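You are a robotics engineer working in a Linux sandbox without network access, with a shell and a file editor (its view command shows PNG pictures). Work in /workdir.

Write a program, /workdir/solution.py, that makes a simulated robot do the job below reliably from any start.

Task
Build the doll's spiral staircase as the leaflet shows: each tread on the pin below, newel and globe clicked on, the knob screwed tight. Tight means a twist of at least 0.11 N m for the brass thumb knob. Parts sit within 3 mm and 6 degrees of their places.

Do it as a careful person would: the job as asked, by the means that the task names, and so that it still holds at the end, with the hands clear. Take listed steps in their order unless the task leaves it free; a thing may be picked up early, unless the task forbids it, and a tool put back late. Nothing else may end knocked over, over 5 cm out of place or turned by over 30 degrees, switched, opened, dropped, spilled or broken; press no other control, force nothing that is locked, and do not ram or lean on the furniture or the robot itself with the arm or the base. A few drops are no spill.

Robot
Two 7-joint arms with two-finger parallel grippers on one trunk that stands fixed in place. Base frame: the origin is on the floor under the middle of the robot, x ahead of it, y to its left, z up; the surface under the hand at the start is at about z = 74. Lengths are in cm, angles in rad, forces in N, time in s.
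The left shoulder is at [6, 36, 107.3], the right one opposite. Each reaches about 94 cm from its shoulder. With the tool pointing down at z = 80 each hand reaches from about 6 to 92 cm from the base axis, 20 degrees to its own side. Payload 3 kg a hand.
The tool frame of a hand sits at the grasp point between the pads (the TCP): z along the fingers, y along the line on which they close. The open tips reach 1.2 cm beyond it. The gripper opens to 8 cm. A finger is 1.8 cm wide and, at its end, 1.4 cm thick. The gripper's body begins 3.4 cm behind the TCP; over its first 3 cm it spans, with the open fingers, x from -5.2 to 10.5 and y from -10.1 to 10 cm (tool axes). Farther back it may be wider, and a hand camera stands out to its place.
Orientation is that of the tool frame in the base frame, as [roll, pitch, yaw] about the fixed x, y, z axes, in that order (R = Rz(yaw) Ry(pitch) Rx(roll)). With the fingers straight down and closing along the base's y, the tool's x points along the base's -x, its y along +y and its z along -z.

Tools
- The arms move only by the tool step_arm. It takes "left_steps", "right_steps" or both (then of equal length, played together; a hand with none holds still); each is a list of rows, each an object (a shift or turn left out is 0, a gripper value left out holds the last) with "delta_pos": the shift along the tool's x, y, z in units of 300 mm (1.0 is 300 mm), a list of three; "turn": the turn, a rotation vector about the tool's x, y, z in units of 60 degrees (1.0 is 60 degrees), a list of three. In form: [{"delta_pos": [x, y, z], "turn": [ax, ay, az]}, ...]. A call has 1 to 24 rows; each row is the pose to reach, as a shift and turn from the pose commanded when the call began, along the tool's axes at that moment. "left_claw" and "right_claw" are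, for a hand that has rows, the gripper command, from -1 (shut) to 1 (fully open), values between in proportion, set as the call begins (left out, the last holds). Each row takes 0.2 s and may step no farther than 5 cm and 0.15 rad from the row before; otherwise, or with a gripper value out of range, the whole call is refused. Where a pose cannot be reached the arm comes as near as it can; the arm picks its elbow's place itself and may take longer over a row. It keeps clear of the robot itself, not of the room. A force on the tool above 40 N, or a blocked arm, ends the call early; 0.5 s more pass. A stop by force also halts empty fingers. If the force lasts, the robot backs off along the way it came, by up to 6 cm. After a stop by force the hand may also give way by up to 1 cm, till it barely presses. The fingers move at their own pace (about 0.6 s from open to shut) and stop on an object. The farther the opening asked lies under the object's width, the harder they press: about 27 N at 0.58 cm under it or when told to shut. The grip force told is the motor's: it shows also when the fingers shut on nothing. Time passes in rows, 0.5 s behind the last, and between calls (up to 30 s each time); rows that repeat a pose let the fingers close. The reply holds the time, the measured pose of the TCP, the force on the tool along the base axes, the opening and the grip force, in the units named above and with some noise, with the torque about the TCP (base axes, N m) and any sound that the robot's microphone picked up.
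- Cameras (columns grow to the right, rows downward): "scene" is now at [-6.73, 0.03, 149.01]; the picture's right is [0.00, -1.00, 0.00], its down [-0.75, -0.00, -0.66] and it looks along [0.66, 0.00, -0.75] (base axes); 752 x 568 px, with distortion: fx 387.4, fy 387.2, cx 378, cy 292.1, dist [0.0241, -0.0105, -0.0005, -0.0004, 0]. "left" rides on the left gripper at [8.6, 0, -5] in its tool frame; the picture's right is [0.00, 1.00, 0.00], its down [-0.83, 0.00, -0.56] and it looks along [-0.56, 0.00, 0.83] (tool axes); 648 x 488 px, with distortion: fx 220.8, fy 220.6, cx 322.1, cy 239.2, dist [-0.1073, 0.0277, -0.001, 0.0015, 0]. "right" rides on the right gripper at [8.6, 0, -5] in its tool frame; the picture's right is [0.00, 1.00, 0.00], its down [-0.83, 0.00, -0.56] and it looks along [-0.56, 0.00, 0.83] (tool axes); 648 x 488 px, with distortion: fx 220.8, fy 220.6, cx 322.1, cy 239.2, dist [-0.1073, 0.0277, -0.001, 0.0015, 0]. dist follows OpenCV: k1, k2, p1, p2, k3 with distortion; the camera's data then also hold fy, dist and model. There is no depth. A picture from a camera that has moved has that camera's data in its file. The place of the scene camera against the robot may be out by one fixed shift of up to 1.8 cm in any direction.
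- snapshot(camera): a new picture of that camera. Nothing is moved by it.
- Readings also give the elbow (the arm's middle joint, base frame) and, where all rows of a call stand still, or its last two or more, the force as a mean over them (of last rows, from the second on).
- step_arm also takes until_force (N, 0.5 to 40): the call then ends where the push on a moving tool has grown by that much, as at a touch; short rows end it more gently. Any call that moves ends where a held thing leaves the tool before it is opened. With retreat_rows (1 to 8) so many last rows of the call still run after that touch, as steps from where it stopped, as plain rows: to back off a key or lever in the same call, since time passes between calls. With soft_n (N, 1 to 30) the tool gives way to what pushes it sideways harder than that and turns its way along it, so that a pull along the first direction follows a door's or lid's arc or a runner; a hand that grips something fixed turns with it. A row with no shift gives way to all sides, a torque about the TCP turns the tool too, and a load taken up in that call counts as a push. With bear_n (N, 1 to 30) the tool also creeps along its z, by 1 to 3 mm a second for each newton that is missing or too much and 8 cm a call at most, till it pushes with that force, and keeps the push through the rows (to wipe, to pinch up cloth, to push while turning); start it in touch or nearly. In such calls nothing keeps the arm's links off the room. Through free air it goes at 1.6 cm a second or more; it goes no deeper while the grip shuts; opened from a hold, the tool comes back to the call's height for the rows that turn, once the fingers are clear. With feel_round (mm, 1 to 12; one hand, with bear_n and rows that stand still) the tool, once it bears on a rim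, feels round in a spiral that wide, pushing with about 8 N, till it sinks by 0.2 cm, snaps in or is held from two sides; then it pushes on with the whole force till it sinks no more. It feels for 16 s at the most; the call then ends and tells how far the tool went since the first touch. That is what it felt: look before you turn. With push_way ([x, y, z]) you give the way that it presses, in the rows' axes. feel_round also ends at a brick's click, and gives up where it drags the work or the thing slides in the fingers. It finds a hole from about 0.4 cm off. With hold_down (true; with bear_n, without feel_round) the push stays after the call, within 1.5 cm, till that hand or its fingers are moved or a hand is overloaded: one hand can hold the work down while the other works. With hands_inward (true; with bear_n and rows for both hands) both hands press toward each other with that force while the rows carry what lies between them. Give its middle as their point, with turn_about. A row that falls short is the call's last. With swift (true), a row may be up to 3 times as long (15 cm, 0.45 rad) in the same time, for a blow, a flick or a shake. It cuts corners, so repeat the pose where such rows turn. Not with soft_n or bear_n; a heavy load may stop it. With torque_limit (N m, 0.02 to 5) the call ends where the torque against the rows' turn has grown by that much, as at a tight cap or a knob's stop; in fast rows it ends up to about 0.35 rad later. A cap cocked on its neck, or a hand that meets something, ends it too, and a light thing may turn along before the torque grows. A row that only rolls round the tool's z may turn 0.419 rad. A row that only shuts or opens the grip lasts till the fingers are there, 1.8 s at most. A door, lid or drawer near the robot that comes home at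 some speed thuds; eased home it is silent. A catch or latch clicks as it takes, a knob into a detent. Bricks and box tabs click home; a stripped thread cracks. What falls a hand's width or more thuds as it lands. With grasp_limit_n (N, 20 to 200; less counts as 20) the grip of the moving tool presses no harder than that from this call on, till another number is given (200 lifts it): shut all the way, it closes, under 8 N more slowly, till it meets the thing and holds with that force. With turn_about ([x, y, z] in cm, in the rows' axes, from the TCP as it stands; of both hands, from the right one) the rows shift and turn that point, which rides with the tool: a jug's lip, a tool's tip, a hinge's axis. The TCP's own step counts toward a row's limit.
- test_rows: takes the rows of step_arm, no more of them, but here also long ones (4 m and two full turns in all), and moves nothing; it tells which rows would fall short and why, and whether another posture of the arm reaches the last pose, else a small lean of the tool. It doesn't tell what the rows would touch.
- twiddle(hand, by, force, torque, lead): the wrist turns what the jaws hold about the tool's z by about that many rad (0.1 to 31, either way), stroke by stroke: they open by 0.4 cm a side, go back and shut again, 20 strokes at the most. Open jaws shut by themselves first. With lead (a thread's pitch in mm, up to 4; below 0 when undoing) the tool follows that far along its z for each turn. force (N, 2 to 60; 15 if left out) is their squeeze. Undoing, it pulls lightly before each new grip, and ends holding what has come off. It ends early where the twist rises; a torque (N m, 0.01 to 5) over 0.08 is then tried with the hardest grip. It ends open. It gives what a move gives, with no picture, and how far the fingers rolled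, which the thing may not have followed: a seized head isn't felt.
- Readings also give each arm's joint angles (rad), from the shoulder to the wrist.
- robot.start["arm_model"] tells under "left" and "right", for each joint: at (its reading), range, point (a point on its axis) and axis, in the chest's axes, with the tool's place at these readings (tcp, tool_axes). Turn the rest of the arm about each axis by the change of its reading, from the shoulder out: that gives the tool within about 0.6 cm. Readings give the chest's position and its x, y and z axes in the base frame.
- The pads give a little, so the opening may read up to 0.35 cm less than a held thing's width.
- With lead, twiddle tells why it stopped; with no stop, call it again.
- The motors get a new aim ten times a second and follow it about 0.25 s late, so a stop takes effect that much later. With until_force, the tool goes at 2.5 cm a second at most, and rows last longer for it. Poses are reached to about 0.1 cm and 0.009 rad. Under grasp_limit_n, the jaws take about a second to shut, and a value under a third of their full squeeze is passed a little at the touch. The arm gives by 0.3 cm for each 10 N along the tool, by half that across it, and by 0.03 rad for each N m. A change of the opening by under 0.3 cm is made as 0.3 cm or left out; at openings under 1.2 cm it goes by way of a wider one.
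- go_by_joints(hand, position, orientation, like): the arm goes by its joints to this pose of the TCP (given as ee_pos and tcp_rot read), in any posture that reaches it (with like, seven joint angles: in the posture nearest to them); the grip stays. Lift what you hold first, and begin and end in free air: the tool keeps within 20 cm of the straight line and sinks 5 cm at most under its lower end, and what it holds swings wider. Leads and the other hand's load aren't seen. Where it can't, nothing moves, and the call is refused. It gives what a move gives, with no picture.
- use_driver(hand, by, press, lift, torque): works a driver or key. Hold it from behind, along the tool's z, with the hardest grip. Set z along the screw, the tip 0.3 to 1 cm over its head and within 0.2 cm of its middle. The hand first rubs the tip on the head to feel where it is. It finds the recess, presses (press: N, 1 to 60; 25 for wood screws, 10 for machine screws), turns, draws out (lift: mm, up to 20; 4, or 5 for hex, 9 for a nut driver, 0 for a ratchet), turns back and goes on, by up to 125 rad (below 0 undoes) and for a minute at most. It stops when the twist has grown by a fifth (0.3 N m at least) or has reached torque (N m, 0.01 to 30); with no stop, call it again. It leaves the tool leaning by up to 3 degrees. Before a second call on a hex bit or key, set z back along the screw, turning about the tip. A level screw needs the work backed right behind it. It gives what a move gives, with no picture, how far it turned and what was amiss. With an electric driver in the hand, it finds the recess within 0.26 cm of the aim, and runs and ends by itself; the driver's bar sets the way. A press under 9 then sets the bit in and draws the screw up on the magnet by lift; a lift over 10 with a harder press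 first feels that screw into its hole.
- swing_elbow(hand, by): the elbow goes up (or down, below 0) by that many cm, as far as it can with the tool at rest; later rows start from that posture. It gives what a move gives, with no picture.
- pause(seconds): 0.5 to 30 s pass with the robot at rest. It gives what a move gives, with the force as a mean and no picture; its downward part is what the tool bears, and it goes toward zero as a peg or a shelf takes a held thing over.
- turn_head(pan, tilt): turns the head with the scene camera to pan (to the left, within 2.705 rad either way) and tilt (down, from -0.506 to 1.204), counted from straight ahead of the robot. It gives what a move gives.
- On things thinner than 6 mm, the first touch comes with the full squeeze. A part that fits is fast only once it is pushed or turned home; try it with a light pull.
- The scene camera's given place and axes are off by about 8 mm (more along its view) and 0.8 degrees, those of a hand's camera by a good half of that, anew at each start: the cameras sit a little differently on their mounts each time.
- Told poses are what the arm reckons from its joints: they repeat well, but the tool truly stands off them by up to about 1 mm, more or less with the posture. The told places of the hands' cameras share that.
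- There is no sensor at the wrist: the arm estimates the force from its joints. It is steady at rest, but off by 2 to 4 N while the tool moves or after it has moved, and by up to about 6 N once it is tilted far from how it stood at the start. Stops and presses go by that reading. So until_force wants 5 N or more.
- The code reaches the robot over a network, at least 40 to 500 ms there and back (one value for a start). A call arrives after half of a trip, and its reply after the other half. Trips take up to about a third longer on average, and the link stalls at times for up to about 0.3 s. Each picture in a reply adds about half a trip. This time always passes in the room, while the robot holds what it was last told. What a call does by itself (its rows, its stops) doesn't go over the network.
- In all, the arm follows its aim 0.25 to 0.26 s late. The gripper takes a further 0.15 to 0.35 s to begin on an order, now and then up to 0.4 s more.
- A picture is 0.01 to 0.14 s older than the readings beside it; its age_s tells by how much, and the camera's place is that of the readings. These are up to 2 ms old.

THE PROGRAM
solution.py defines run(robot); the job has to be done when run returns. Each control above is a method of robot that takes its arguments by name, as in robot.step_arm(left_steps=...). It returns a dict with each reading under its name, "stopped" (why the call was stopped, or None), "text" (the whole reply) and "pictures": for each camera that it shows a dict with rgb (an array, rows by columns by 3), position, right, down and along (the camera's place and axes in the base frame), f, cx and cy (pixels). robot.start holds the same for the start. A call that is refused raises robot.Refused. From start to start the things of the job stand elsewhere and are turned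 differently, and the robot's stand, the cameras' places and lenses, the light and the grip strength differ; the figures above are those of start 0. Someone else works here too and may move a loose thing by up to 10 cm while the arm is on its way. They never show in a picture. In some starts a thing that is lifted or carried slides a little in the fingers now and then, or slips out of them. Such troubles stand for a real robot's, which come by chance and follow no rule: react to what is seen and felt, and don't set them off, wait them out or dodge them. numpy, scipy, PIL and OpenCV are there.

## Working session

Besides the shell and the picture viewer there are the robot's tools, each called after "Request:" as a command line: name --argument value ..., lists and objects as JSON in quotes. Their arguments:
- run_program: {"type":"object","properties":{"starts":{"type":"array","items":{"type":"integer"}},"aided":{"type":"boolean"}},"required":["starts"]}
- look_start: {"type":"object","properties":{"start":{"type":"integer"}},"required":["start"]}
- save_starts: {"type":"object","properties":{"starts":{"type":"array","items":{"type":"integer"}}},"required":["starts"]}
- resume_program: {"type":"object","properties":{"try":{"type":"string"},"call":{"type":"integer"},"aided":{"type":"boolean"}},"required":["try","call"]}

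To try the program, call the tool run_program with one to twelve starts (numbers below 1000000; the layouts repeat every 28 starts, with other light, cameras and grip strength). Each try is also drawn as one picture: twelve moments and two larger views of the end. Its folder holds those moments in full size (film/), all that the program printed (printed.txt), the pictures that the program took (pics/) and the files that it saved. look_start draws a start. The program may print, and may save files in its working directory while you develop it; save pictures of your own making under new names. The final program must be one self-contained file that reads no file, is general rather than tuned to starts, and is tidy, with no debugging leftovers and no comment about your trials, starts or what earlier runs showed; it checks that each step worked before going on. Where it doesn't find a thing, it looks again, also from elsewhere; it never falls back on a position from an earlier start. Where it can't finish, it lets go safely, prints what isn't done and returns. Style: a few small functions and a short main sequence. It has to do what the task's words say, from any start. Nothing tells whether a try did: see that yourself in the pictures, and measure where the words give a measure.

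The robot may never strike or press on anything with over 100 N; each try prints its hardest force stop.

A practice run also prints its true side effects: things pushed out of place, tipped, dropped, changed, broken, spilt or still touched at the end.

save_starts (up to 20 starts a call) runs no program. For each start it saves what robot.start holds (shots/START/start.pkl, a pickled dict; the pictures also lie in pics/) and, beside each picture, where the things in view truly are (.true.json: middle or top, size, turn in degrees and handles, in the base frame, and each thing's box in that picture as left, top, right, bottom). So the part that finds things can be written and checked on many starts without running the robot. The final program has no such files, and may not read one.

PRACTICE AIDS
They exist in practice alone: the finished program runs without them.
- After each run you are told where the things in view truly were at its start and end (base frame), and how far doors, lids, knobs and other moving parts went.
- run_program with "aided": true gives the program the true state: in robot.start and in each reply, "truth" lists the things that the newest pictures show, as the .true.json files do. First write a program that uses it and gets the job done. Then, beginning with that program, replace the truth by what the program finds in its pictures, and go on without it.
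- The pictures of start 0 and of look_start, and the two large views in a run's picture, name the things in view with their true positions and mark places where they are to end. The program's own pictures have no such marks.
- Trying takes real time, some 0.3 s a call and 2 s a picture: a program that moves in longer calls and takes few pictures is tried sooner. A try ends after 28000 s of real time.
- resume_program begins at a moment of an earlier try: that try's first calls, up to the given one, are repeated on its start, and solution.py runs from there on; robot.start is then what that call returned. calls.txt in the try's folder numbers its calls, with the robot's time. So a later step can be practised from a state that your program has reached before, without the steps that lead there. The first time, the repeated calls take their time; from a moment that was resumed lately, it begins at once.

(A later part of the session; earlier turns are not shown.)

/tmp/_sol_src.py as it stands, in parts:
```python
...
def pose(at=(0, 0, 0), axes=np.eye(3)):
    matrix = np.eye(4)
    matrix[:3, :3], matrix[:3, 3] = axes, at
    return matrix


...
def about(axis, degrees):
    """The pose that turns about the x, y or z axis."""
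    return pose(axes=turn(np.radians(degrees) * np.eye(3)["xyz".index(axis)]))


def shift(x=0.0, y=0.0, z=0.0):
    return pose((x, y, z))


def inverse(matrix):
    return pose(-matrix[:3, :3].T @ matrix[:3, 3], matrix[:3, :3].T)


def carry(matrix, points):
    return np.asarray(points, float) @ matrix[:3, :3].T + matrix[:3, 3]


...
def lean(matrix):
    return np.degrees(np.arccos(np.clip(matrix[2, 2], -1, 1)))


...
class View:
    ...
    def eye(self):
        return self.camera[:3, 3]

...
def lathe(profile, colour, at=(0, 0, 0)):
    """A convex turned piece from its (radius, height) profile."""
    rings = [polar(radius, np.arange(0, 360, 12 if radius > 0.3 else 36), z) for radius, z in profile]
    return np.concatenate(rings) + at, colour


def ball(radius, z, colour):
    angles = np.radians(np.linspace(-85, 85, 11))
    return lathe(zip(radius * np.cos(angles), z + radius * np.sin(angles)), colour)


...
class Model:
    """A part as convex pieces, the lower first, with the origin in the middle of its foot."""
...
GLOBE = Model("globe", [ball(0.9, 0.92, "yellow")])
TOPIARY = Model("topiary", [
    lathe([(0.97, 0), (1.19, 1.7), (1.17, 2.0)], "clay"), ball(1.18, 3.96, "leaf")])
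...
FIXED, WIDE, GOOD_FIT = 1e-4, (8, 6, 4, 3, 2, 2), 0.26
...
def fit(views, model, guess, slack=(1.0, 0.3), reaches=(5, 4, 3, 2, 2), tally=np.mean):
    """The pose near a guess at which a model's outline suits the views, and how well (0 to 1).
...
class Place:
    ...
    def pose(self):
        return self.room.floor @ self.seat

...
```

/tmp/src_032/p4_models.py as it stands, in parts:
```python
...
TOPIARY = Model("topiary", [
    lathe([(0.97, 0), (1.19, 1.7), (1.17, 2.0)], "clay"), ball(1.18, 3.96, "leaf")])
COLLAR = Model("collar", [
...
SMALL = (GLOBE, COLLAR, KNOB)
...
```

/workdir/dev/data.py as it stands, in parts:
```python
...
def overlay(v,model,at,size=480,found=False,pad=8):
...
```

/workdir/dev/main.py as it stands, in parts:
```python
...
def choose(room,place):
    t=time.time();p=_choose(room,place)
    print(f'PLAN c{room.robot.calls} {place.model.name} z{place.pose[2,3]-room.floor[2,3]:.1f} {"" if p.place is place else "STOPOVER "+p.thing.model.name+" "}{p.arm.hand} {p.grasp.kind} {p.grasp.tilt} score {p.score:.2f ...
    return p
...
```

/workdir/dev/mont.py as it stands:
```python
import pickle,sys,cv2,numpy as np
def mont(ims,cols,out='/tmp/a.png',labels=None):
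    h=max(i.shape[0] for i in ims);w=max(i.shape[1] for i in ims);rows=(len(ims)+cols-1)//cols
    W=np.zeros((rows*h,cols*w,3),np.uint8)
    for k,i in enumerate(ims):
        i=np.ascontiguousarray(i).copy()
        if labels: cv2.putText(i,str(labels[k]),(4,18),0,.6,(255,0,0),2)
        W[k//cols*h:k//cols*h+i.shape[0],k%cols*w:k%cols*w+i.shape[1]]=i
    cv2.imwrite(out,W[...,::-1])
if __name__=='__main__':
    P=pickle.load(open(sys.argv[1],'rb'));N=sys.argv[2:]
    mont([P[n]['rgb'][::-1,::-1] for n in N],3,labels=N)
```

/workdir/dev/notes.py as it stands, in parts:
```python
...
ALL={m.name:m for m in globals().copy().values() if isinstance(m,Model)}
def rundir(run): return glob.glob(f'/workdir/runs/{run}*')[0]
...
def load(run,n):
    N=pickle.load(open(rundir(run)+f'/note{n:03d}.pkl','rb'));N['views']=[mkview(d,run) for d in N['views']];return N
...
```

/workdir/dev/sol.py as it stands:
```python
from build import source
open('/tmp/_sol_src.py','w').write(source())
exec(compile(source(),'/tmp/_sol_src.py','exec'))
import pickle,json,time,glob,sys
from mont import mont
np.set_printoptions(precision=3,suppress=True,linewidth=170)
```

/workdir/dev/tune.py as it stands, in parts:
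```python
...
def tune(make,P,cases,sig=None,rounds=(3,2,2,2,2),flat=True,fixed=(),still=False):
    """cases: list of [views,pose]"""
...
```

```bash
cd /workdir; cat > /tmp/h1.py <<'E'
import sys,re;sys.path.insert(0,'/workdir/dev')
from notes import *
ims=[];L=[]
for run in sorted(glob.glob('/workdir/runs/03[12]_*')):
    run=run.split('/')[-1]
    for l in open(rundir(run)+'/printed.txt'):
        m=re.match(r'\[(\d+)\] c\d+ hold (\w+) d \[(.*?)\] \[(.*?)\] q (\S+)',l)
        if m and m[2] not in('tread','landing'):
            d=np.array(m[3].split(),float);r=np.array(m[4].split(),float)
            if np.linalg.norm(d)>.27 or np.linalg.norm(r)>3.5 or float(m[5])<.2:
                print(run,l.strip()[:100])
                N=load(run,int(m[1]));v=N['views'][-1]
                for at in (N['guess'],N['at']):
                    ims.append(overlay(v,ALL[N['model']],at,240,pad=14));L.append(f'{run[-2:]} {m[1]}')
mont(ims[:48],8,labels=L[:48])
E
OMP_NUM_THREADS=1 python /tmp/h1.py
```

```text
031_start40 [9] c94 hold topiary d [-0.6  -0.03  0.26] [ 0.  -3.9 -0. ] q 0.43 w [7.38, 7.3, 0.18, -3.0, -2.6, 1
031_start58 [20] c153 hold globe d [-0.    0.02 -0.43] [-0. -0.  0.] q 0.45 w [-8.4, 3.31, 6.47, -2.9, -1.0, 164
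031_start58 [25] c237 hold globe d [0. 0. 0.] [0. 0. 0.] q 0.07 w [-8.5, -0.33, 7.76, 0.2, -0.2, 165.0] g 1.62
031_start58 [26] c243 hold globe d [0. 0. 0.] [0. 0. 0.] q 0.05 w [-15.53, -0.05, 0.49, -0.0, 0.0, 45.1] g 1.62
031_start58 [45] c479 hold globe d [-0.09  0.01  0.34] [ 0. -0.  0.] q 0.29 w [-15.52, -0.01, 0.19, 0.1, 0.2, -0
031_start59 [5] c66 hold topiary d [ 0.23  0.02 -0.01] [-0.1  5.  -0. ] q 0.45 w [6.81, 7.76, 0.03, -0.0, 5.1, -
031_start59 [44] c393 hold globe d [-0.58  0.04  0.36] [ 0.  -5.6 -0. ] q 0.48 w [-11.61, 23.99, 0.2, 0.2, 5.5, 
031_start59 [59] c570 hold globe d [ 0.09 -0.08 -0.32] [ 0. -0. -0.] q 0.28 w [-11.11, 23.95, 0.96, 0.0, 0.1, 13
031_start63 [5] c70 hold topiary d [-0.91  0.01  0.36] [-0.  -8.9 -0. ] q 0.44 w [7.73, 7.17, 0.19, -6.3, -6.5, 
032_start68 [41] c241 hold newel d [ 0.22 -0.02 -0.76] [-0.  0.  0.] q 0.50 w [-15.24, -5.97, 1.33, -0.3, -0.4, 
032_start68 [54] c366 hold globe d [0. 0. 0.] [0. 0. 0.] q 0.02 w [-7.21, 2.58, 5.91, -2.8, 0.6, 99.4] g 1.48
032_start68 [55] c368 hold globe d [0. 0. 0.] [0. 0. 0.] q 0.04 w [-7.11, 2.63, 7.08, -2.8, 0.6, 99.5] g 1.48
032_start68 [56] c371 hold globe d [0. 0. 0.] [0. 0. 0.] q 0.02 w [-7.71, 2.54, 6.3, -0.3, 0.1, 100.3] g 1.48
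032_start73 [3] c57 hold knob d [-0.23  0.06 -0.09] [ -0.  -11.9  -0. ] q 0.45 w [-0.15, 26.78, 0.6, -6.0, 10.2,
032_start76 [7] c85 hold topiary d [-0.29  0.   -0.28] [ 0.  -5.6  0. ] q 0.52 w [6.31, 11.06, 1.13, 3.7, 4.6, -
032_start76 [10] c91 hold topiary d [-0.16 -0.02 -0.28] [ 0.  -4.8  0. ] q 0.53 w [6.72, 7.94, 1.58, 3.0, 3.8, -
032_start79 [5] c62 hold topiary d [-0.72  0.01 -0.08] [  0.  -10.5  -0. ] q 0.49 w [7.65, 7.83, 0.09, 0.1, -10.
032_start79 [114] c545 hold knob d [-0.25 -0.04 -0.06] [  0.  -11.8   0. ] q 0.39 w [0.29, 23.99, 0.53, 2.1, -11
032_start87 [3] c61 hold topiary d [-1.09  0.03  0.03] [  0.  -13.3  -0. ] q 0.46 w [8.66, 10.59, 1.12, -2.3, -1
```

View /tmp/a.png

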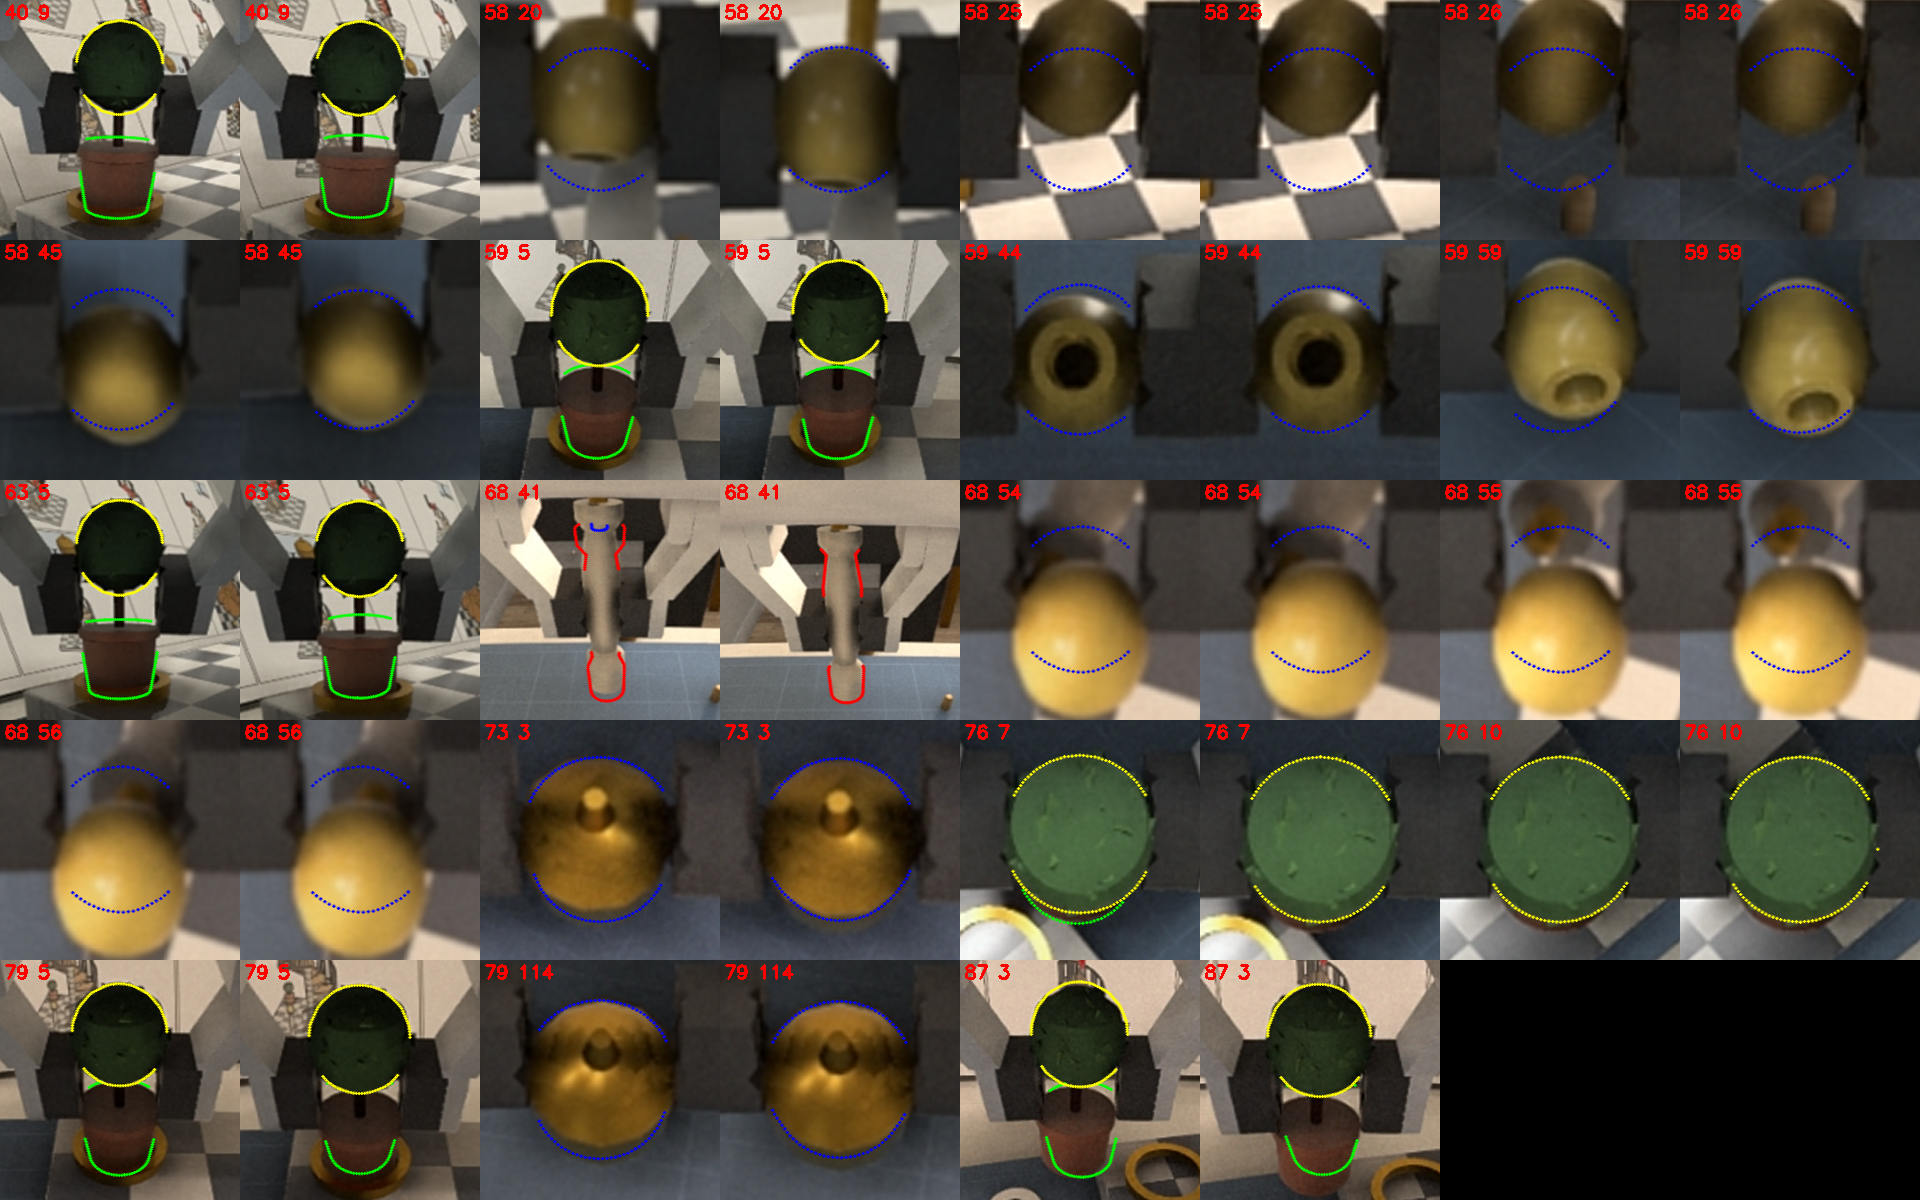

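```bash
cd /workdir; cat > /tmp/h2.py <<'E'
import re,glob,numpy as np
for run in sorted(glob.glob('/workdir/runs/0[23][128]_*')):
    first=True
    for l in open(run+'/printed.txt'):
        if l.startswith('PLAN'): first=True;plan=l.split('score')[0][5:]
        if 'slipped' in l and 'TROUBLE' in l: print(run[-11:],l.strip())
        m=re.match(r'\[(\d+)\] c\d+ hold (\w+) d \[(.*?)\] \[(.*?)\] q (\S+)',l)
        if m:
            d=np.array(m[3].split(),float);r=np.array(m[4].split(),float)
            if m[2] in('tread','landing') and (np.linalg.norm(r)>(6.5 if first else 3) or not first and np.linalg.norm(d)>.35): print(run[-11:],first,plan,l.strip()[:78])
            first=False
E
python /tmp/h2.py; cat dev/tune.py; cat dev/data.py | head -60
```

```text
"""fits model parameters to calibrated views"""
import sys;sys.path.insert(0,'/workdir/dev')
from data import *
import inspect,sol
_s=inspect.getsource(outline).replace('def outline','def outline2').replace('carry(at, corners)','carry(at, corners[:,:3])').replace('carry(at, points)','carry(at, points[:,:3])')
exec(_s)
class Wide: pass
def tune(make,P,cases,sig=None,rounds=(3,2,2,2,2),flat=True,fixed=(),still=False):
    """cases: list of [views,pose]"""
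    keys=[k for k in P if k not in fixed];P=dict(P);P0=dict(P)
    for reach in rounds:
        m=make(**P);w=Wide();ds=[make(**{**P,k:P[k]+1e-4}) for k in keys]
        w.pieces=[(np.concatenate([c]+[(d.pieces[i][0]-c)*1e4 for d in ds],1),col) for i,(c,col) in enumerate(m.pieces)]
        n=len(keys);N=n+6*len(cases);J=[];G=[];W=[]
        for ci,(views,at) in enumerate(cases):
            for v in views:
                pts,nr,col=outline2(v,w,at)
                if len(pts)<8: continue
                p=pts[:,:3];sp=v.project(carry(at,p));g,wt=edges(v,sp,nr,col,reach)
                j=np.zeros((len(p),N))
                for k in range(n): j[:,k]=((v.project(carry(at,p+1e-3*pts[:,3+3*k:6+3*k]))-sp)*nr).sum(1)*1e3
                for k,way in enumerate(np.eye(6)): j[:,n+6*ci+k]=((v.project(carry(pose(way[:3]*1e-3+at[:3,3],turn(way[3:]*1e-3)@at[:3,:3]),p))-sp)*nr).sum(1)*1e3
                J.append(j);G.append(g);W.append(wt)
        J,G,W=map(np.concatenate,(J,G,W))
        S=np.r_[[(sig or {}).get(k,.1)**-2 for k in keys],np.tile([1,1,10,1e8 if flat else 10,1e8 if flat else 10,10],len(cases))]
        if still:S[n:]=1e9
        dr=np.r_[[P[k]-P0[k] for k in keys],np.zeros(6*len(cases))]
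        x=np.zeros(N)
        for tol in np.geomspace(.7*reach,.3*reach,5):
            t=W/(1+((G-J@x)/tol)**2)**2
            H=J.T*t@J+np.diag(S);x=np.linalg.solve(H,J.T*t@G-S*dr)
        for i,k in enumerate(keys):P[k]+=x[i]
        for ci,c in enumerate(cases):
            d=x[n+6*ci:n+6*ci+6];c[1]=pose(c[1][:3,3]+d[:3],turn(d[3:])@c[1][:3,:3])
        r=G-J@x
    sd=np.sqrt(np.diag(np.linalg.inv(H)))
    print('rms',np.sqrt(np.sum(t*r*r)/t.sum()),'q',np.mean(W/(1+r**4)),len(r))
    print('  '.join(f'{k}={P[k]:.3f}±{sd[i]:.3f}' for i,k in enumerate(keys)))
    return P
def near(V,at,model,d=20):
    c=carry(at,model.middle)
    return sorted([v for v in V if np.linalg.norm(v.eye-c)<d and in_sight(v,carry(at,model.points)).mean()>.7],key=lambda v:np.linalg.norm(v.eye-c))
from sol import *
import os
def survey(path):
    cache=path+'/cal.pkl'
    out,oj=pickle.load(open(path+'/survey.pkl','rb'))
    views=[View(o['pic'],o['hand'],o['tool']).balance(np.ones(3)) for o in out]
    if os.path.exists(cache): floor,m=pickle.load(open(cache,'rb'))
    else:
        floor,m=calibrate(views,74);pickle.dump((floor,m),open(cache,'wb'))
    T={}
    for v,o in zip(views,out):
        v.correct(m[v.hand]);v.name=o['name']
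        for t in o['truth'] or []: T[(t['name'],tuple(t['centre']))]=t
    return views,floor,list(T.values()),oj
MODELS={'stair tread':TREAD,'wide landing':LANDING,'wooden collar':COLLAR,'tiny bay topiary':TOPIARY,'brass thumb knob':KNOB,'newel post':NEWEL}
def true_pose(t):
    c={'stair tread':(3.08,1.45,3.75),'wide landing':(3.08,2.55,3.8)}.get(t['name'],(0,0,t['size'][2]/2))
    return pose(t['centre'])@about('z',t['yaw'])@shift(*(-np.array(c)))
def balanced(views,floor):
    for h in HANDS:
        vs=[v for v in views if v.hand==h]
        if vs:
            c=colour_cast(vs,floor)
            for v in vs:v.balance(c)
    return views
def start0():
    X=np.load('/workdir/dev/cal_start0.npy');V={}
    for run in ('005_start0','006_start0'):
        for n,p in pickle.load(open(f'/workdir/runs/{run}/pics.pkl','rb')).items():
            if n[0]=='h':continue
            h=p.get('hand') or ('left' if n[0]=='d' else 'right')
            v=View(p,h);A=np.c_[[0,1,0],[-.8264,0,-.563],[-.563,0,.8264]]
            v.tool=v.told@inverse(pose((8.55,0,-5.03),A));v.name=n
            V[n]=v.correct(X[6:12] if h=='right' else X[12:18])
    cache='/workdir/dev/cal_s0.pkl'
    if not os.path.exists(cache): pickle.dump(calibrate(list(V.values()),74),open(cache,'wb'))
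    floor,m=pickle.load(open(cache,'rb'))
    for v in V.values(): v.correct(m[v.hand])
    balanced([v for n,v in V.items() if n[0] in 'rl'],floor)
    for h,k in (('left','l0'),('right','r0')):
        c=colour_cast([v for n,v in V.items() if n[0]==h[0]],floor)
        for v in V.values():
            if v.hand==h:v.balance(c)
    return V,floor
PAL=dict(wood=(255,0,255),white=(255,0,0),mahogany=(0,255,0),clay=(0,255,0),leaf=(255,255,0),brass=(0,0,255),yellow=(0,0,255),shade=(0,255,255))
def overlay(v,model,at,size=480,found=False,pad=8):
    px=v.project(carry(at,model.points));c=(px.min(0)+px.max(0))/2;h=(px.max(0)-px.min(0)).max()/2+pad
    s=size/(2*h);M=np.array([[s,0,size/2-s*c[0]],[0,s,size/2-s*c[1]]])
    im=cv2.warpAffine(np.clip(v.rgb,0,255).astype(np.uint8),M,(size,size),flags=cv2.INTER_CUBIC)
    P,N,Cc=outline(v,model,at)
    if len(P):
        sp=v.project(carry(at,P))
        if found:
            g,w=edges(v,sp,N,Cc,2)
            for q,ww in zip(sp+g[:,None]*N,w):
                if ww>.25:cv2.circle(im,tuple(np.int32((M@[*q,1])*8)),8,(255,255,255),-1,cv2.LINE_AA,3)
        for q,k in zip(sp,Cc): cv2.circle(im,tuple(np.int32((M@[*q,1])*8)),8,PAL.get(list(COLOURS)[k],(255,0,255)),-1,cv2.LINE_AA,3)
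    return im[::-1,::-1]Traceback (most recent call last):
  File "/tmp/h2.py", line 4, in <module>
    for l in open(run+'/printed.txt'):
             ~~~~^^^^^^^^^^^^^^^^^^^^
FileNotFoundError: [Errno 2] No such file or directory: '/workdir/runs/021_start17/printed.txt'
```

```bash
cd /workdir; sed -i "s#0\[23\]\[128\]_\*'))#03[12]_*')+glob.glob('/workdir/runs/028_*'))#" /tmp/h2.py; python /tmp/h2.py
```

```text
028_start31 False c731 tread z16.0 left rail 30  [121] c774 hold tread d [ 0.28  0.35 -0.28] [-2.  -0.6 -2.7] q 0.59 w [1.24, -
028_start38 False c584 landing z17.6 right rail 45  [117] c606 hold landing d [ 0.25 -0.41 -0.23] [2.4 0.5 2.3] q 0.46 w [1.22, 0.
031_start40 TROUBLE c673 the tread has slipped out of the fingers
031_start42 TROUBLE c57 the topiary has slipped out of the fingers
031_start48 TROUBLE c481 the topiary has slipped out of the fingers
031_start51 False c545 landing z17.6 right rail 30  [133] c565 hold landing d [ 0.21  0.43 -0.31] [-3.2  0.5 -1.9] q 0.47 w [1.2, 
031_start51 False c657 landing z17.6 right rail 30  [159] c673 hold landing d [ 0.26 -0.38 -0.35] [2.9 0.3 1.9] q 0.48 w [1.2, 0.1
032_start81 TROUBLE c532 the landing has slipped out of the fingers
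032_start86 False c574 tread z9.6 left rail 55  [99] c603 hold tread d [ 0.3  0.2 -0.1] [-0.3 -0.2 -1.8] q 0.54 w [0.76, -0.02
032_start87 False c248 tread z1.6 right rail 55  [34] c268 hold tread d [ 0.39 -0.12  0.25] [0.9 4.2 0.7] q 0.63 w [1.14, -0.12
032_start87 TROUBLE c599 the collar has slipped out of the fingers
032_start87 TROUBLE c646 the collar has slipped out of the fingers
```

```bash
cd /workdir; cat > dev/holds.py <<'E'
"""in-hand notes of round parts, grouped by grasp"""
import sys,re;sys.path.insert(0,'/workdir/dev')
from notes import *
def grasps(pattern=('028_*','03[1-9]_*','04*'),names=('topiary','newel','globe','collar','knob')):
    for run in sorted(r for p in pattern for r in glob.glob('/workdir/runs/'+p)):
        run=run.split('/')[-1];seq=[];plan=None;pre=None
        for l in list(open(rundir(run)+'/printed.txt'))+['PLAN']:
            if l.startswith('PLAN'):
                if seq: yield run,plan,pre,seq
                seq=[];plan=l[5:].split(' score')[0];pre=None
            m=re.match(r'\[(\d+)\] c\d+ (hold|refit) (\w+) ',l)
            if m and m[3] in names:
                if m[2]=='hold': seq.append(int(m[1]))
                elif not seq: pre=int(m[1])
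E
cat > /tmp/t1.py <<'E'
import sys;sys.path.insert(0,'/workdir/dev')
from holds import *
from tune import tune
out=[];inh=[]
for run,plan,pre,seq in grasps(names=('topiary',)):
    if pre: N=load(run,pre);out.append([N['views'],N['at']])
    N=load(run,seq[0]);inh.append([N['views'],N['guess']])
print(len(out),len(inh))
def make(r0,r1,h1,r2,h2,rb,zb): return Model('t',[lathe([(r0,0),(r1,h1),(r2,h2)],'clay'),ball(rb,zb,'leaf')])
P=dict(r0=.97,r1=1.19,h1=1.7,r2=1.17,h2=2.0,rb=1.18,zb=3.96)
tune(make,P,out)
tune(make,P,inh,still=True)
ims=[overlay(c[0][-1],TOPIARY,c[1],300,found=True) for c in inh[:12]]+[overlay(c[0][-1],TOPIARY,c[1],300,found=True) for c in out[:6]]
mont(ims,6)
E
OMP_NUM_THREADS=1 python /tmp/t1.py
```

```text
28 28
rms 0.30910352931180934 q 0.5981450993944022 12349
r0=0.988±0.005  r1=1.190±0.100  h1=1.700±0.100  r2=1.198±0.003  h2=1.850±0.011  rb=1.190±0.001  zb=3.968±0.010
rms 0.4083270252324967 q 0.3728940114490531 5775
r0=0.991±0.004  r1=1.163±0.011  h1=1.718±0.092  r2=1.138±0.020  h2=1.880±0.016  rb=1.180±0.001  zb=3.946±0.003
```

View /tmp/a.png

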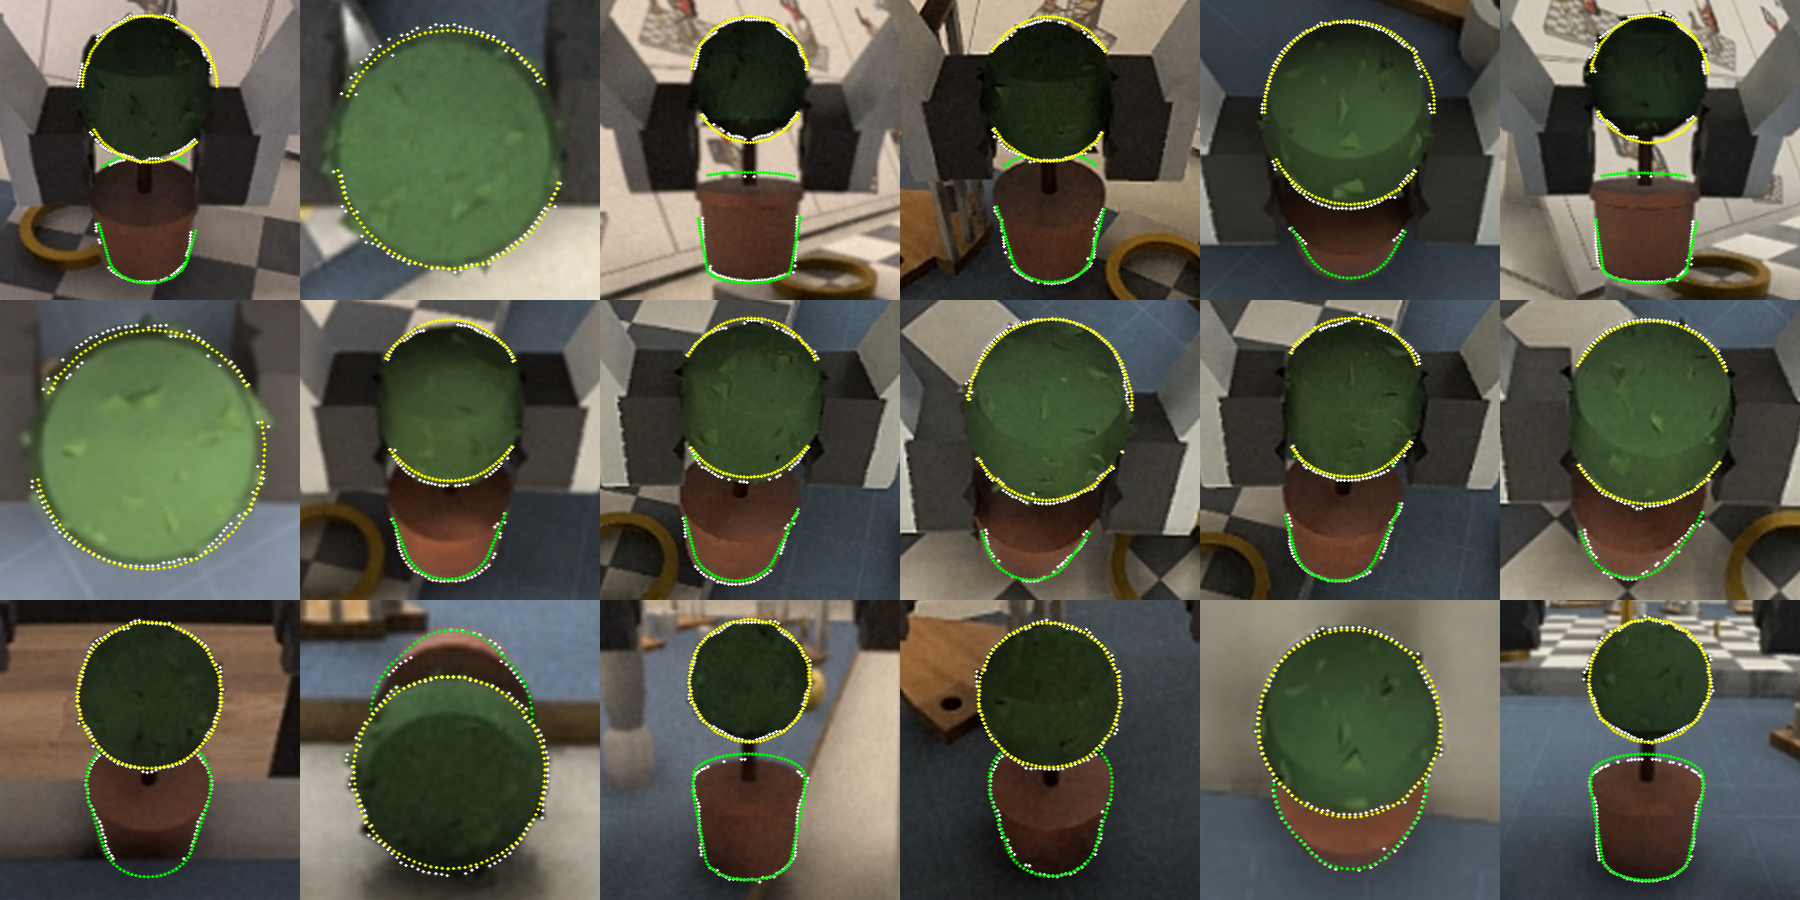

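```bash
cd /workdir; sed -i 's/lathe(\[(0.97, 0), (1.19, 1.7), (1.17, 2.0)\], "clay"), ball(1.18, 3.96, "leaf")/lathe([(0.99, 0), (1.19, 1.82)], "clay"), ball(1.18, 3.96, "leaf")/' src/p4_models.py; cat dev/sol.py; cat > /tmp/h3.py <<'E'
import sys;sys.path.insert(0,'/workdir/dev')
from holds import *
def hyp(views,model,held):
    vs=[]
    for v in views:
        v=copy.copy(v);v.camera=inverse(held)@v.camera;v.tool=inverse(held);vs.append(v)
    pivot=pose(model.middle) if model in SMALL else pose(inverse(held)[:3,3])
    roll=FIXED if model in SMALL else .03
    H0=[fit(vs,model,np.eye(4),((.01,.1,.02),(roll,FIXED,FIXED)),WIDE[2:])]
    H1=[fit(vs,model,shift(z=dz),((.01,.1,.4),(roll,FIXED,FIXED)),WIDE[1:]) for dz in (-.8,-.4,0,.4,.8)]
    H2=[fit(vs,model,pivot@about('y',a)@inverse(pivot),(.25,(roll,.15,FIXED)),WIDE[1:]) for a in (0,-10,10,-22,22,-36,36,-50,50)]
    return [max(H,key=lambda f:f[1]) for H in (H0,H1,H2)]
which=sys.argv[1].split(',')
for run,plan,pre,seq in grasps(names=which):
    held=None;row=[]
    for n in seq[:7]:
        N=load(run,n);model=ALL[N['model']]
        if held is None: held=N['guess']
        H=hyp(N['views'],model,held)
        k=int(np.argmax([H[0][1],H[1][1]-.07,H[2][1]-.15]))
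        if H[k][1]>.2: held=held@H[k][0]
        row.append(f"{n}:{H[0][1]*100:.0f}/{(H[1][1]-H[0][1])*100:.0f}/{(H[2][1]-H[0][1])*100:.0f}"+(f" <<H{k} {H[k][0][:3,3].round(2)} L{lean(H[k][0]):.0f}>>" if k else f"(r{lean(H[0][0]):.0f})" if lean(H[0][0])>1.5 else ''))
    print(run[-2:],plan.split(' ',1)[1].replace('STOPOVER','S')[-28:],' '.join(row),flush=True)
E
export OMP_NUM_THREADS=1; (python /tmp/h3.py topiary,newel > /tmp/o1.txt &  python /tmp/h3.py globe,collar,knob > /tmp/o2.txt; wait); cat /tmp/o1.txt
```

```text
from build import source
open('/tmp/_sol_src.py','w').write(source())
exec(compile(source(),'/tmp/_sol_src.py','exec'))
import pickle,json,time,glob,sys
from mont import mont
np.set_printoptions(precision=3,suppress=True,linewidth=170)
31 topiary z0.0 left waist 0 3:48/0/2 5:42/0/9
31 newel z0.0 left waist 0 9:57/-0/3 11:52/0/2 12:54/1/3 13:42/-0/7
33 topiary z0.0 right waist 60 3:52/6/9 5:56/2/2
33 newel z0.0 left waist 0 9:38/1/1 11:37/-0/2
35 topiary z0.0 left waist -30 3:28/5/16 <<H2 [-0.03  0.03  0.01] L3>> 5:32/1/7
35 newel z0.0 left waist 0 9:59/1/3 11:45/0/2
38 topiary z0.0 left waist 0 3:45/4/6 5:39/2/7
38 newel z0.0 left waist 0 9:54/17/18 <<H1 [ 0.   -0.02  0.09] L0>> 11:57/0/1
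40 0.0 S topiary right waist 30 3:43/1/9
40 topiary z0.0 left waist -30 7:43/2/2 9:30/6/13
40 newel z0.0 left waist 0 13:45/0/1 15:45/0/2
42 ry z0.0 S newel left waist 0 9:51/8/6 <<H1 [ 0.    0.04 -0.06] L0>>
42 0.0 S topiary right waist 60 21:52/1/7
42 topiary z0.0 left waist 15 25:31/16/32 <<H2 [-2.64  0.01  1.18] L45>> 27:59/2/2
42 newel z0.0 left waist 0 31:35/1/3 33:33/-0/3
48 topiary z0.0 right waist 15 3:30/10/18 <<H1 [ 0.   -0.02 -0.1 ] L0>> 5:47/-0/8 6:47/0/8 7:43/1/9 8:48/0/5 9:42/2/11 10:48/1/6
48 topiary z0.0 right waist 30 29:48/0/4 31:44/1/5 32:45/0/5 33:44/0/6 34:43/1/7 35:48/-0/1 36:44/1/6
48 topiary z0.0 right waist 15 55:39/6/15 57:46/4/9 58:50/4/6 59:45/4/9 60:49/4/6 61:43/5/12 62:50/1/5
48 topiary z0.0 right waist 30 81:50/1/15 <<H2 [-1.92 -0.01  0.61] L30>> 83:58/1/-1 84:63/-0/-0 85:60/0/-0 86:63/0/0 87:62/0/-0 88:60/1/2
51 topiary z0.0 left waist 0 3:46/0/6 5:38/0/8
51 newel z0.0 left waist 0 9:37/0/1 11:38/0/-1
53 ry z0.0 S newel left waist 0 3:53/0/0
53 ry z0.0 S newel left waist 0 7:61/0/1
53 ry z0.0 S newel left waist 0 11:34/21/22 <<H1 [-0.   -0.03  0.13] L0>>
53 ry z0.0 S newel left waist 0 15:61/0/3
53 ry z0.0 S newel left waist 0 19:52/2/3
53 ry z0.0 S newel left waist 0 23:64/0/-0
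53 ry z0.0 S newel left waist 0 27:54/-0/1
53 ry z0.0 S newel left waist 0 31:61/1/4
53 ry z0.0 S newel left waist 0 35:53/0/1
53 ry z0.0 S newel left waist 0 39:59/0/3
53 ry z0.0 S newel left waist 0 43:52/1/1
53 ry z0.0 S newel left waist 0 47:62/-0/3
53 ry z0.0 S newel left waist 0 51:53/1/2
53 ry z0.0 S newel left waist 0 55:62/0/0
53 ry z0.0 S newel left waist 0 59:52/1/1
53 ry z0.0 S newel left waist 0 63:63/-0/-0
58 0.0 S topiary right waist 15 3:30/7/17 <<H2 [ 0.07 -0.04  0.06] L1>>
58 topiary z0.0 left waist 0 7:49/-0/4 9:41/0/9
58 newel z0.0 left waist 0 13:46/-0/4 15:44/0/4
59 topiary z0.0 left waist 0 3:34/7/15 <<H2 [-0.15  0.   -0.03] L0>> 5:39/0/6
59 newel z0.0 left waist 0 9:36/1/2 11:34/0/-0
63 topiary z0.0 left waist -30 3:51/-1/-1 5:39/1/7
63 newel z0.0 left waist 0 9:40/-1/-1 11:39/-0/1
68 z0.0 S topiary right waist 0 7:45/9/12 <<H1 [-0.    0.01 -0.07] L1>>
68 y z0.0 S newel right waist 0 11:59/0/4
68 topiary z0.0 left waist 60 20:55/-0/-1 22:55/0/-2
68 newel z0.0 right waist 0 26:36/-0/-1 28:34/-1/5 29:32/-1/5 30:28/2/11 31:29/0/6 32:27/3/13 33:26/2/5
68 newel z0.0 left waist 0 45:37/-0/-0 47:36/0/0
70 y z0.0 S newel right waist 0 4:49/0/1
70 topiary z0.0 left waist -30 12:40/0/1 14:27/0/4
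70 newel z0.0 right waist 0 18:42/-0/1 20:36/0/2
73 topiary z0.0 left waist 60 11:45/-0/8 13:53/1/4
73 newel z0.0 left waist 0 17:34/0/1 19:36/1/2
76 topiary z0.0 right waist 45 7:47/0/6 9:44/2/7 10:47/2/7 11:51/0/8 12:53/0/7 13:54/0/9 14:53/-0/9
79 topiary z0.0 left waist 0 3:45/4/7 5:41/1/8
79 newel z0.0 left waist 0 9:43/0/4 11:37/-0/1
81 topiary z0.0 left waist 15 3:47/2/6 5:54/1/7
81 newel z0.0 left waist 0 9:41/1/0 11:38/1/2
86 0.0 S topiary right waist 15 3:28/5/7
86 topiary z0.0 left waist 0 7:44/1/11 9:42/0/13
86 newel z0.0 left waist 0 13:37/0/3 15:39/-0/2
87 topiary z0.0 left waist 0 3:46/1/5(r3) 5:41/1/3
87 topiary z0.0 left waist 0 9:54/-0/-0 11:49/1/0
87 newel z0.0 left waist 0 15:38/-0/1 17:39/-0/0Traceback (most recent call last):
  File "/tmp/h3.py", line 17, in <module>
    N=load(run,n);model=ALL[N['model']]
  File "/workdir/dev/notes.py", line 15, in load
    N=pickle.load(open(rundir(run)+f'/note{n:03d}.pkl','rb'));N['views']=[mkview(d,run) for d in N['views']];return N
                                                                          ~~~~~~^^^^^^^
  File "/workdir/dev/notes.py", line 13, in mkview
    v.rgb=np.float32(d['rgb'] if 'rgb' in d else cv2.imread(picmap(run)[d['key']])[...,::-1]);return v.balance(d['cast'])
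                                                            ~~~~~~~~~~~^^^^^^^^^^
KeyError: 842
```

```bash
cat /tmp/o2.txt
```

```text
31 globe z6.3 right waist 0 16:13/42/50 <<H1 [-0.   -0.02  0.1 ] L0>> 18:57/2/3
```

```bash
cd /workdir; sed -i 's/        N=load(run,n);model=ALL\[N\[.model.\]\]/        try: N=load(run,n)\n        except KeyError: continue\n        model=ALL[N["model"]]/; s/H\[2\]\[1\]-.15/H[2][1]-.2/' /tmp/h3.py; export OMP_NUM_THREADS=1; (python /tmp/h3.py globe > /tmp/o1.txt &  python /tmp/h3.py collar,knob > /tmp/o2.txt; wait); cat /tmp/o1.txt /tmp/o2.txt
```

```text
31 globe z6.3 right waist 0 16:13/42/50 <<H1 [-0.   -0.02  0.1 ] L0>> 18:57/2/3
33 globe z6.3 right waist 0 14:57/-1/1 16:40/7/20 17:43/10/19 <<H1 [0.   0.01 0.04] L0>>
35 globe z6.3 left waist 0 14:62/4/7 16:52/2/13
38 globe z6.3 left waist 0 20:64/-0/4 22:46/-0/11 23:44/1/14 24:43/8/10 <<H1 [0.   0.01 0.05] L0>> 25:52/4/14
40 globe z6.3 right waist 0 18:52/0/12 20:43/2/24 <<H2 [0.24 0.   0.11] L1>> 21:67/-0/0 22:66/1/1 23:65/1/2 24:66/-0/1 25:67/0/-0
42 globe z6.3 right waist 15 37:48/7/16 39:58/2/6 40:46/2/10 41:44/4/14 42:31/5/35 <<H2 [-0.8  -0.04  0.05] L39>> 43:45/6/5
51 globe z6.3 right waist 0 14:66/-2/8 16:53/3/18 17:60/0/10 18:62/-1/5 19:63/-3/10
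58 globe z6.3 right waist 0 18:30/20/23 <<H1 [0.   0.03 0.08] L0>> 20:4/41/42 <<H1 [-0.   -0.02  0.42] L0>> 21:37/7/7
58 globe z6.3 left waist 0 25:8/21/1 <<H1 [-0.    0.11  0.72] L0>> 26:32/0/2
58 globe z6.3 left waist 0 30:49/9/13 <<H1 [-0.    0.04  0.05] L0>>
58 globe z6.3 right waist 0 34:64/2/2 36:48/2/7 37:60/2/3 38:61/0/1 39:6/42/47 <<H1 [-0.   -0.07  0.18] L0>> 40:44/0/11 41:46/2/6
58 globe z6.3 right waist 15 45:4/34/37 <<H1 [-0.    0.01 -0.37] L0>>
58 globe z6.3 left waist 0 49:25/32/40 <<H1 [ 0.   -0.04 -0.13] L0>>
59 globe z6.3 right waist 0 14:42/8/14 <<H1 [ 0.   -0.03 -0.05] L0>> 16:38/2/12 17:35/6/18 18:40/14/20 <<H1 [0.   0.   0.06] L0>> 19:40/4/15 20:27/12/20 <<H1 [0.   0.   0.11] L0>> 21:49/1/3
59 globe z6.3 left waist 0 27:57/3/6 29:10/35/45 <<H1 [-0.   -0.04  0.26] L0>> 30:66/-0/-0
59 globe z6.3 left waist 15 34:40/7/18 <<H1 [ 0.   -0.02  0.15] L0>> 36:38/4/17 37:43/5/13
59 globe z6.3 left waist 0 41:33/-1/9 43:15/10/11 <<H1 [-0.    0.02  0.23] L0>> 44:37/4/6
59 globe z6.3 left waist 0 48:32/2/9 50:6/24/25 <<H1 [-0.    0.03  0.12] L0>> 51:16/23/37 <<H2 [-0.53 -0.03  0.11] L23>>
59 globe z6.3 right waist 15 55:26/16/16 <<H1 [-0.   -0.04  0.09] L0>> 57:22/29/31 <<H1 [ 0.   -0.02 -0.26] L0>> 58:46/1/4 59:16/27/42 <<H2 [0.61 0.12 0.57] L36>>
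59 globe z6.3 right waist -15 63:31/2/7 65:24/10/10 <<H1 [-0.    0.    0.06] L0>> 66:30/2/5
63 globe z6.3 left waist 0 15:46/16/16 <<H1 [0.   0.   0.08] L0>> 17:63/0/3
68 globe z6.3 left ball 0 51:52/10/10 <<H1 [ 0.   -0.06 -0.06] L0>> 53:60/-0/2 54:2/39/8 <<H1 [-0.   -0.17  0.85] L0>> 55:49/1/10 56:42/0/5
70 globe z6.3 right waist -15 23:49/4/7 25:37/-1/14
73 globe z6.3 right waist 0 22:54/1/5 24:47/7/17 <<H1 [ 0.    0.01 -0.04] L0>>
79 globe z6.3 right waist 0 14:45/15/19 <<H1 [ 0.   -0.01 -0.07] L0>> 16:45/-0/10
81 globe z6.3 right waist 0 14:48/8/8 <<H1 [ 0.    0.   -0.05] L0>> 16:37/4/12
86 globe z6.3 right waist 15 18:47/2/2 20:42/2/4 21:50/3/3 22:41/7/8 <<H1 [-0.    0.   -0.05] L0>> 23:48/1/2 24:53/0/2 25:53/-3/-2
86 globe z6.3 left ball 0 37:39/2/7 39:34/5/14
86 globe z6.3 right waist 0 42:50/5/6 44:36/11/13 <<H1 [-0.    0.03 -0.08] L0>>
87 globe z6.3 right waist 0 20:51/2/2 22:32/7/14 <<H1 [ 0.    0.01 -0.09] L0>>
31 collar z19.2 right waist 0 
31 knob z22.0 right waist 0 
33 collar z19.2 right waist 0 112:54/1/2 114:31/0/1
33 knob z22.0 right waist 0 118:73/-0/-0 120:66/-3/5
38 be z6.3 S knob right waist 0 16:52/18/21 <<H1 [-0.    0.04 -0.07] L0>>
38 collar z19.2 right waist 75 132:24/-0/15 134:18/6/27 <<H2 [-0.17  0.01 -0.2 ] L11>>
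38 knob z22.0 left waist 0 138:80/2/2 140:78/0/1
42  z0.0 S collar left waist 15 5:67/-1/-0
42 e z6.3 S knob right waist 30 47:11/16/20 <<H1 [ 0.   -0.04 -0.31] L0>>
42 be z6.3 S knob left waist 45 51:55/2/27 <<H2 [-0.77 -0.01  0.22] L37>>
51 collar z19.2 left waist 0 168:50/1/1 170:12/14/20 <<H1 [-0.    0.02  0.14] L0>>
51 b z22.0 S knob left waist 30 174:18/19/30 <<H1 [-0.   -0.03  0.81] L0>>
51 knob z22.0 left waist 0 178:64/1/2 180:68/-0/-1
63 collar z19.2 left waist 15 
63 knob z22.0 left waist 0 
68 y z0.0 S knob right waist 15 16:35/-0/2
70 collar z19.2 right waist 0 138:45/-1/2 140:36/-0/0
70 knob z22.0 right waist 0 145:69/-0/4 147:57/7/11 <<H1 [ 0.    0.   -0.06] L0>> 148:65/2/2
73 ry z0.0 S knob left waist 35 3:24/11/29 <<H2 [-0.14 -0.06 -0.03] L8>>
79 collar z19.2 left waist 0 107:53/0/0 109:32/1/1
79 b z22.0 S knob left waist 30 114:23/15/35 <<H2 [-0.14  0.04 -0.07] L8>>
79 knob z22.0 left waist 0 118:60/-1/3 120:65/0/2 121:61/-0/2
81 collar z19.2 right waist 0 119:54/1/3 121:31/1/5
81 knob z22.0 right waist 0 126:72/0/2 128:65/-1/3 129:67/1/2
86 collar z19.2 left waist 0 161:47/1/2 163:40/0/4 164:34/0/0
86 knob z22.0 left waist 0 169:67/2/2 171:57/1/4 172:57/2/5
87 collar z19.2 right waist 0 119:55/1/3 121:45/2/7 122:27/-0/5
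87 knob z22.0 right waist 0 127:69/1/3 129:60/3/3 130:57/3/5
```

```bash
cd /workdir; cat > /tmp/g2.py <<'E'
import sys;sys.path.insert(0,'/workdir/dev')
from holds import *
from tune import tune
cases=[];lying=[]
for run,plan,pre,seq in grasps(pattern=('032_*',),names=('globe',)):
    if not pre: continue
    N=load(run,pre);print(run,plan,pre,len(N['views']),round(lean(N['at'])),N['at'][:3,3])
    if run[-2:]=='68': N['at']=pose(carry(N['at'],GLOBE.middle)-GLOBE.middle)
    if (run[-2:],pre)==('86',17): continue
    (lying if lean(N['at'])>1 else cases).append([N['views'],N['at']])
def make(r0,r1,z1,r2,z2,r3,z3,r4,z4,z5): return Model('g',[lathe([(r0,0),(r1,z1),(r2,z2),(r3,z3),(r4,z4),(.1,z5)],'yellow')])
P=dict(r0=.52,r1=.78,z1=.45,r2=.87,z2=.95,r3=.74,z3=1.42,r4=.45,z4=1.72,z5=1.86)
P=tune(make,P,cases+lying*3,flat=False)
m=make(**P)
print([round(lean(c[1])) for c in cases+lying])
ims=[overlay(v,m,c[1],300,found=True,pad=4) for c in lying+cases[:3] for v in c[0]]
mont(ims,5)
E
OMP_NUM_THREADS=1 python /tmp/g2.py
```

```text
032_start68 c332 globe z6.3 left ball 0 50 5 84 [ 53.737 -13.123  74.868]
032_start70 c192 globe z6.3 right waist -15 22 5 0 [ 69.055 -39.259  74.979]
032_start73 c142 globe z6.3 right waist 0 21 5 0 [62.082 -9.858 74.994]
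032_start79 c93 globe z6.3 right waist 0 13 5 0 [42.073 -8.982 74.988]
032_start81 c107 globe z6.3 right waist 0 13 5 0 [ 57.187 -16.697  74.962]
032_start86 c126 globe z6.3 right waist 15 17 5 0 [43.025 11.104 74.074]
032_start86 c257 globe z6.3 left ball 0 36 5 102 [ 54.516 -22.626  76.015]
032_start86 c343 globe z6.3 right waist 0 41 5 0 [57.688  4.608 82.738]
032_start87 c177 globe z6.3 right waist 0 19 5 0 [43.701  6.791 74.942]
rms 0.2799964722911472 q 0.5092797433791056 3110
r0=0.476±0.032  r1=0.782±0.009  z1=0.428±0.041  r2=0.841±0.005  z2=0.914±0.054  r3=0.795±0.009  z3=1.291±0.041  r4=0.524±0.024  z4=1.686±0.044  z5=1.885±0.070
[7, 2, 3, 2, 5, 8, 1, 90]
```

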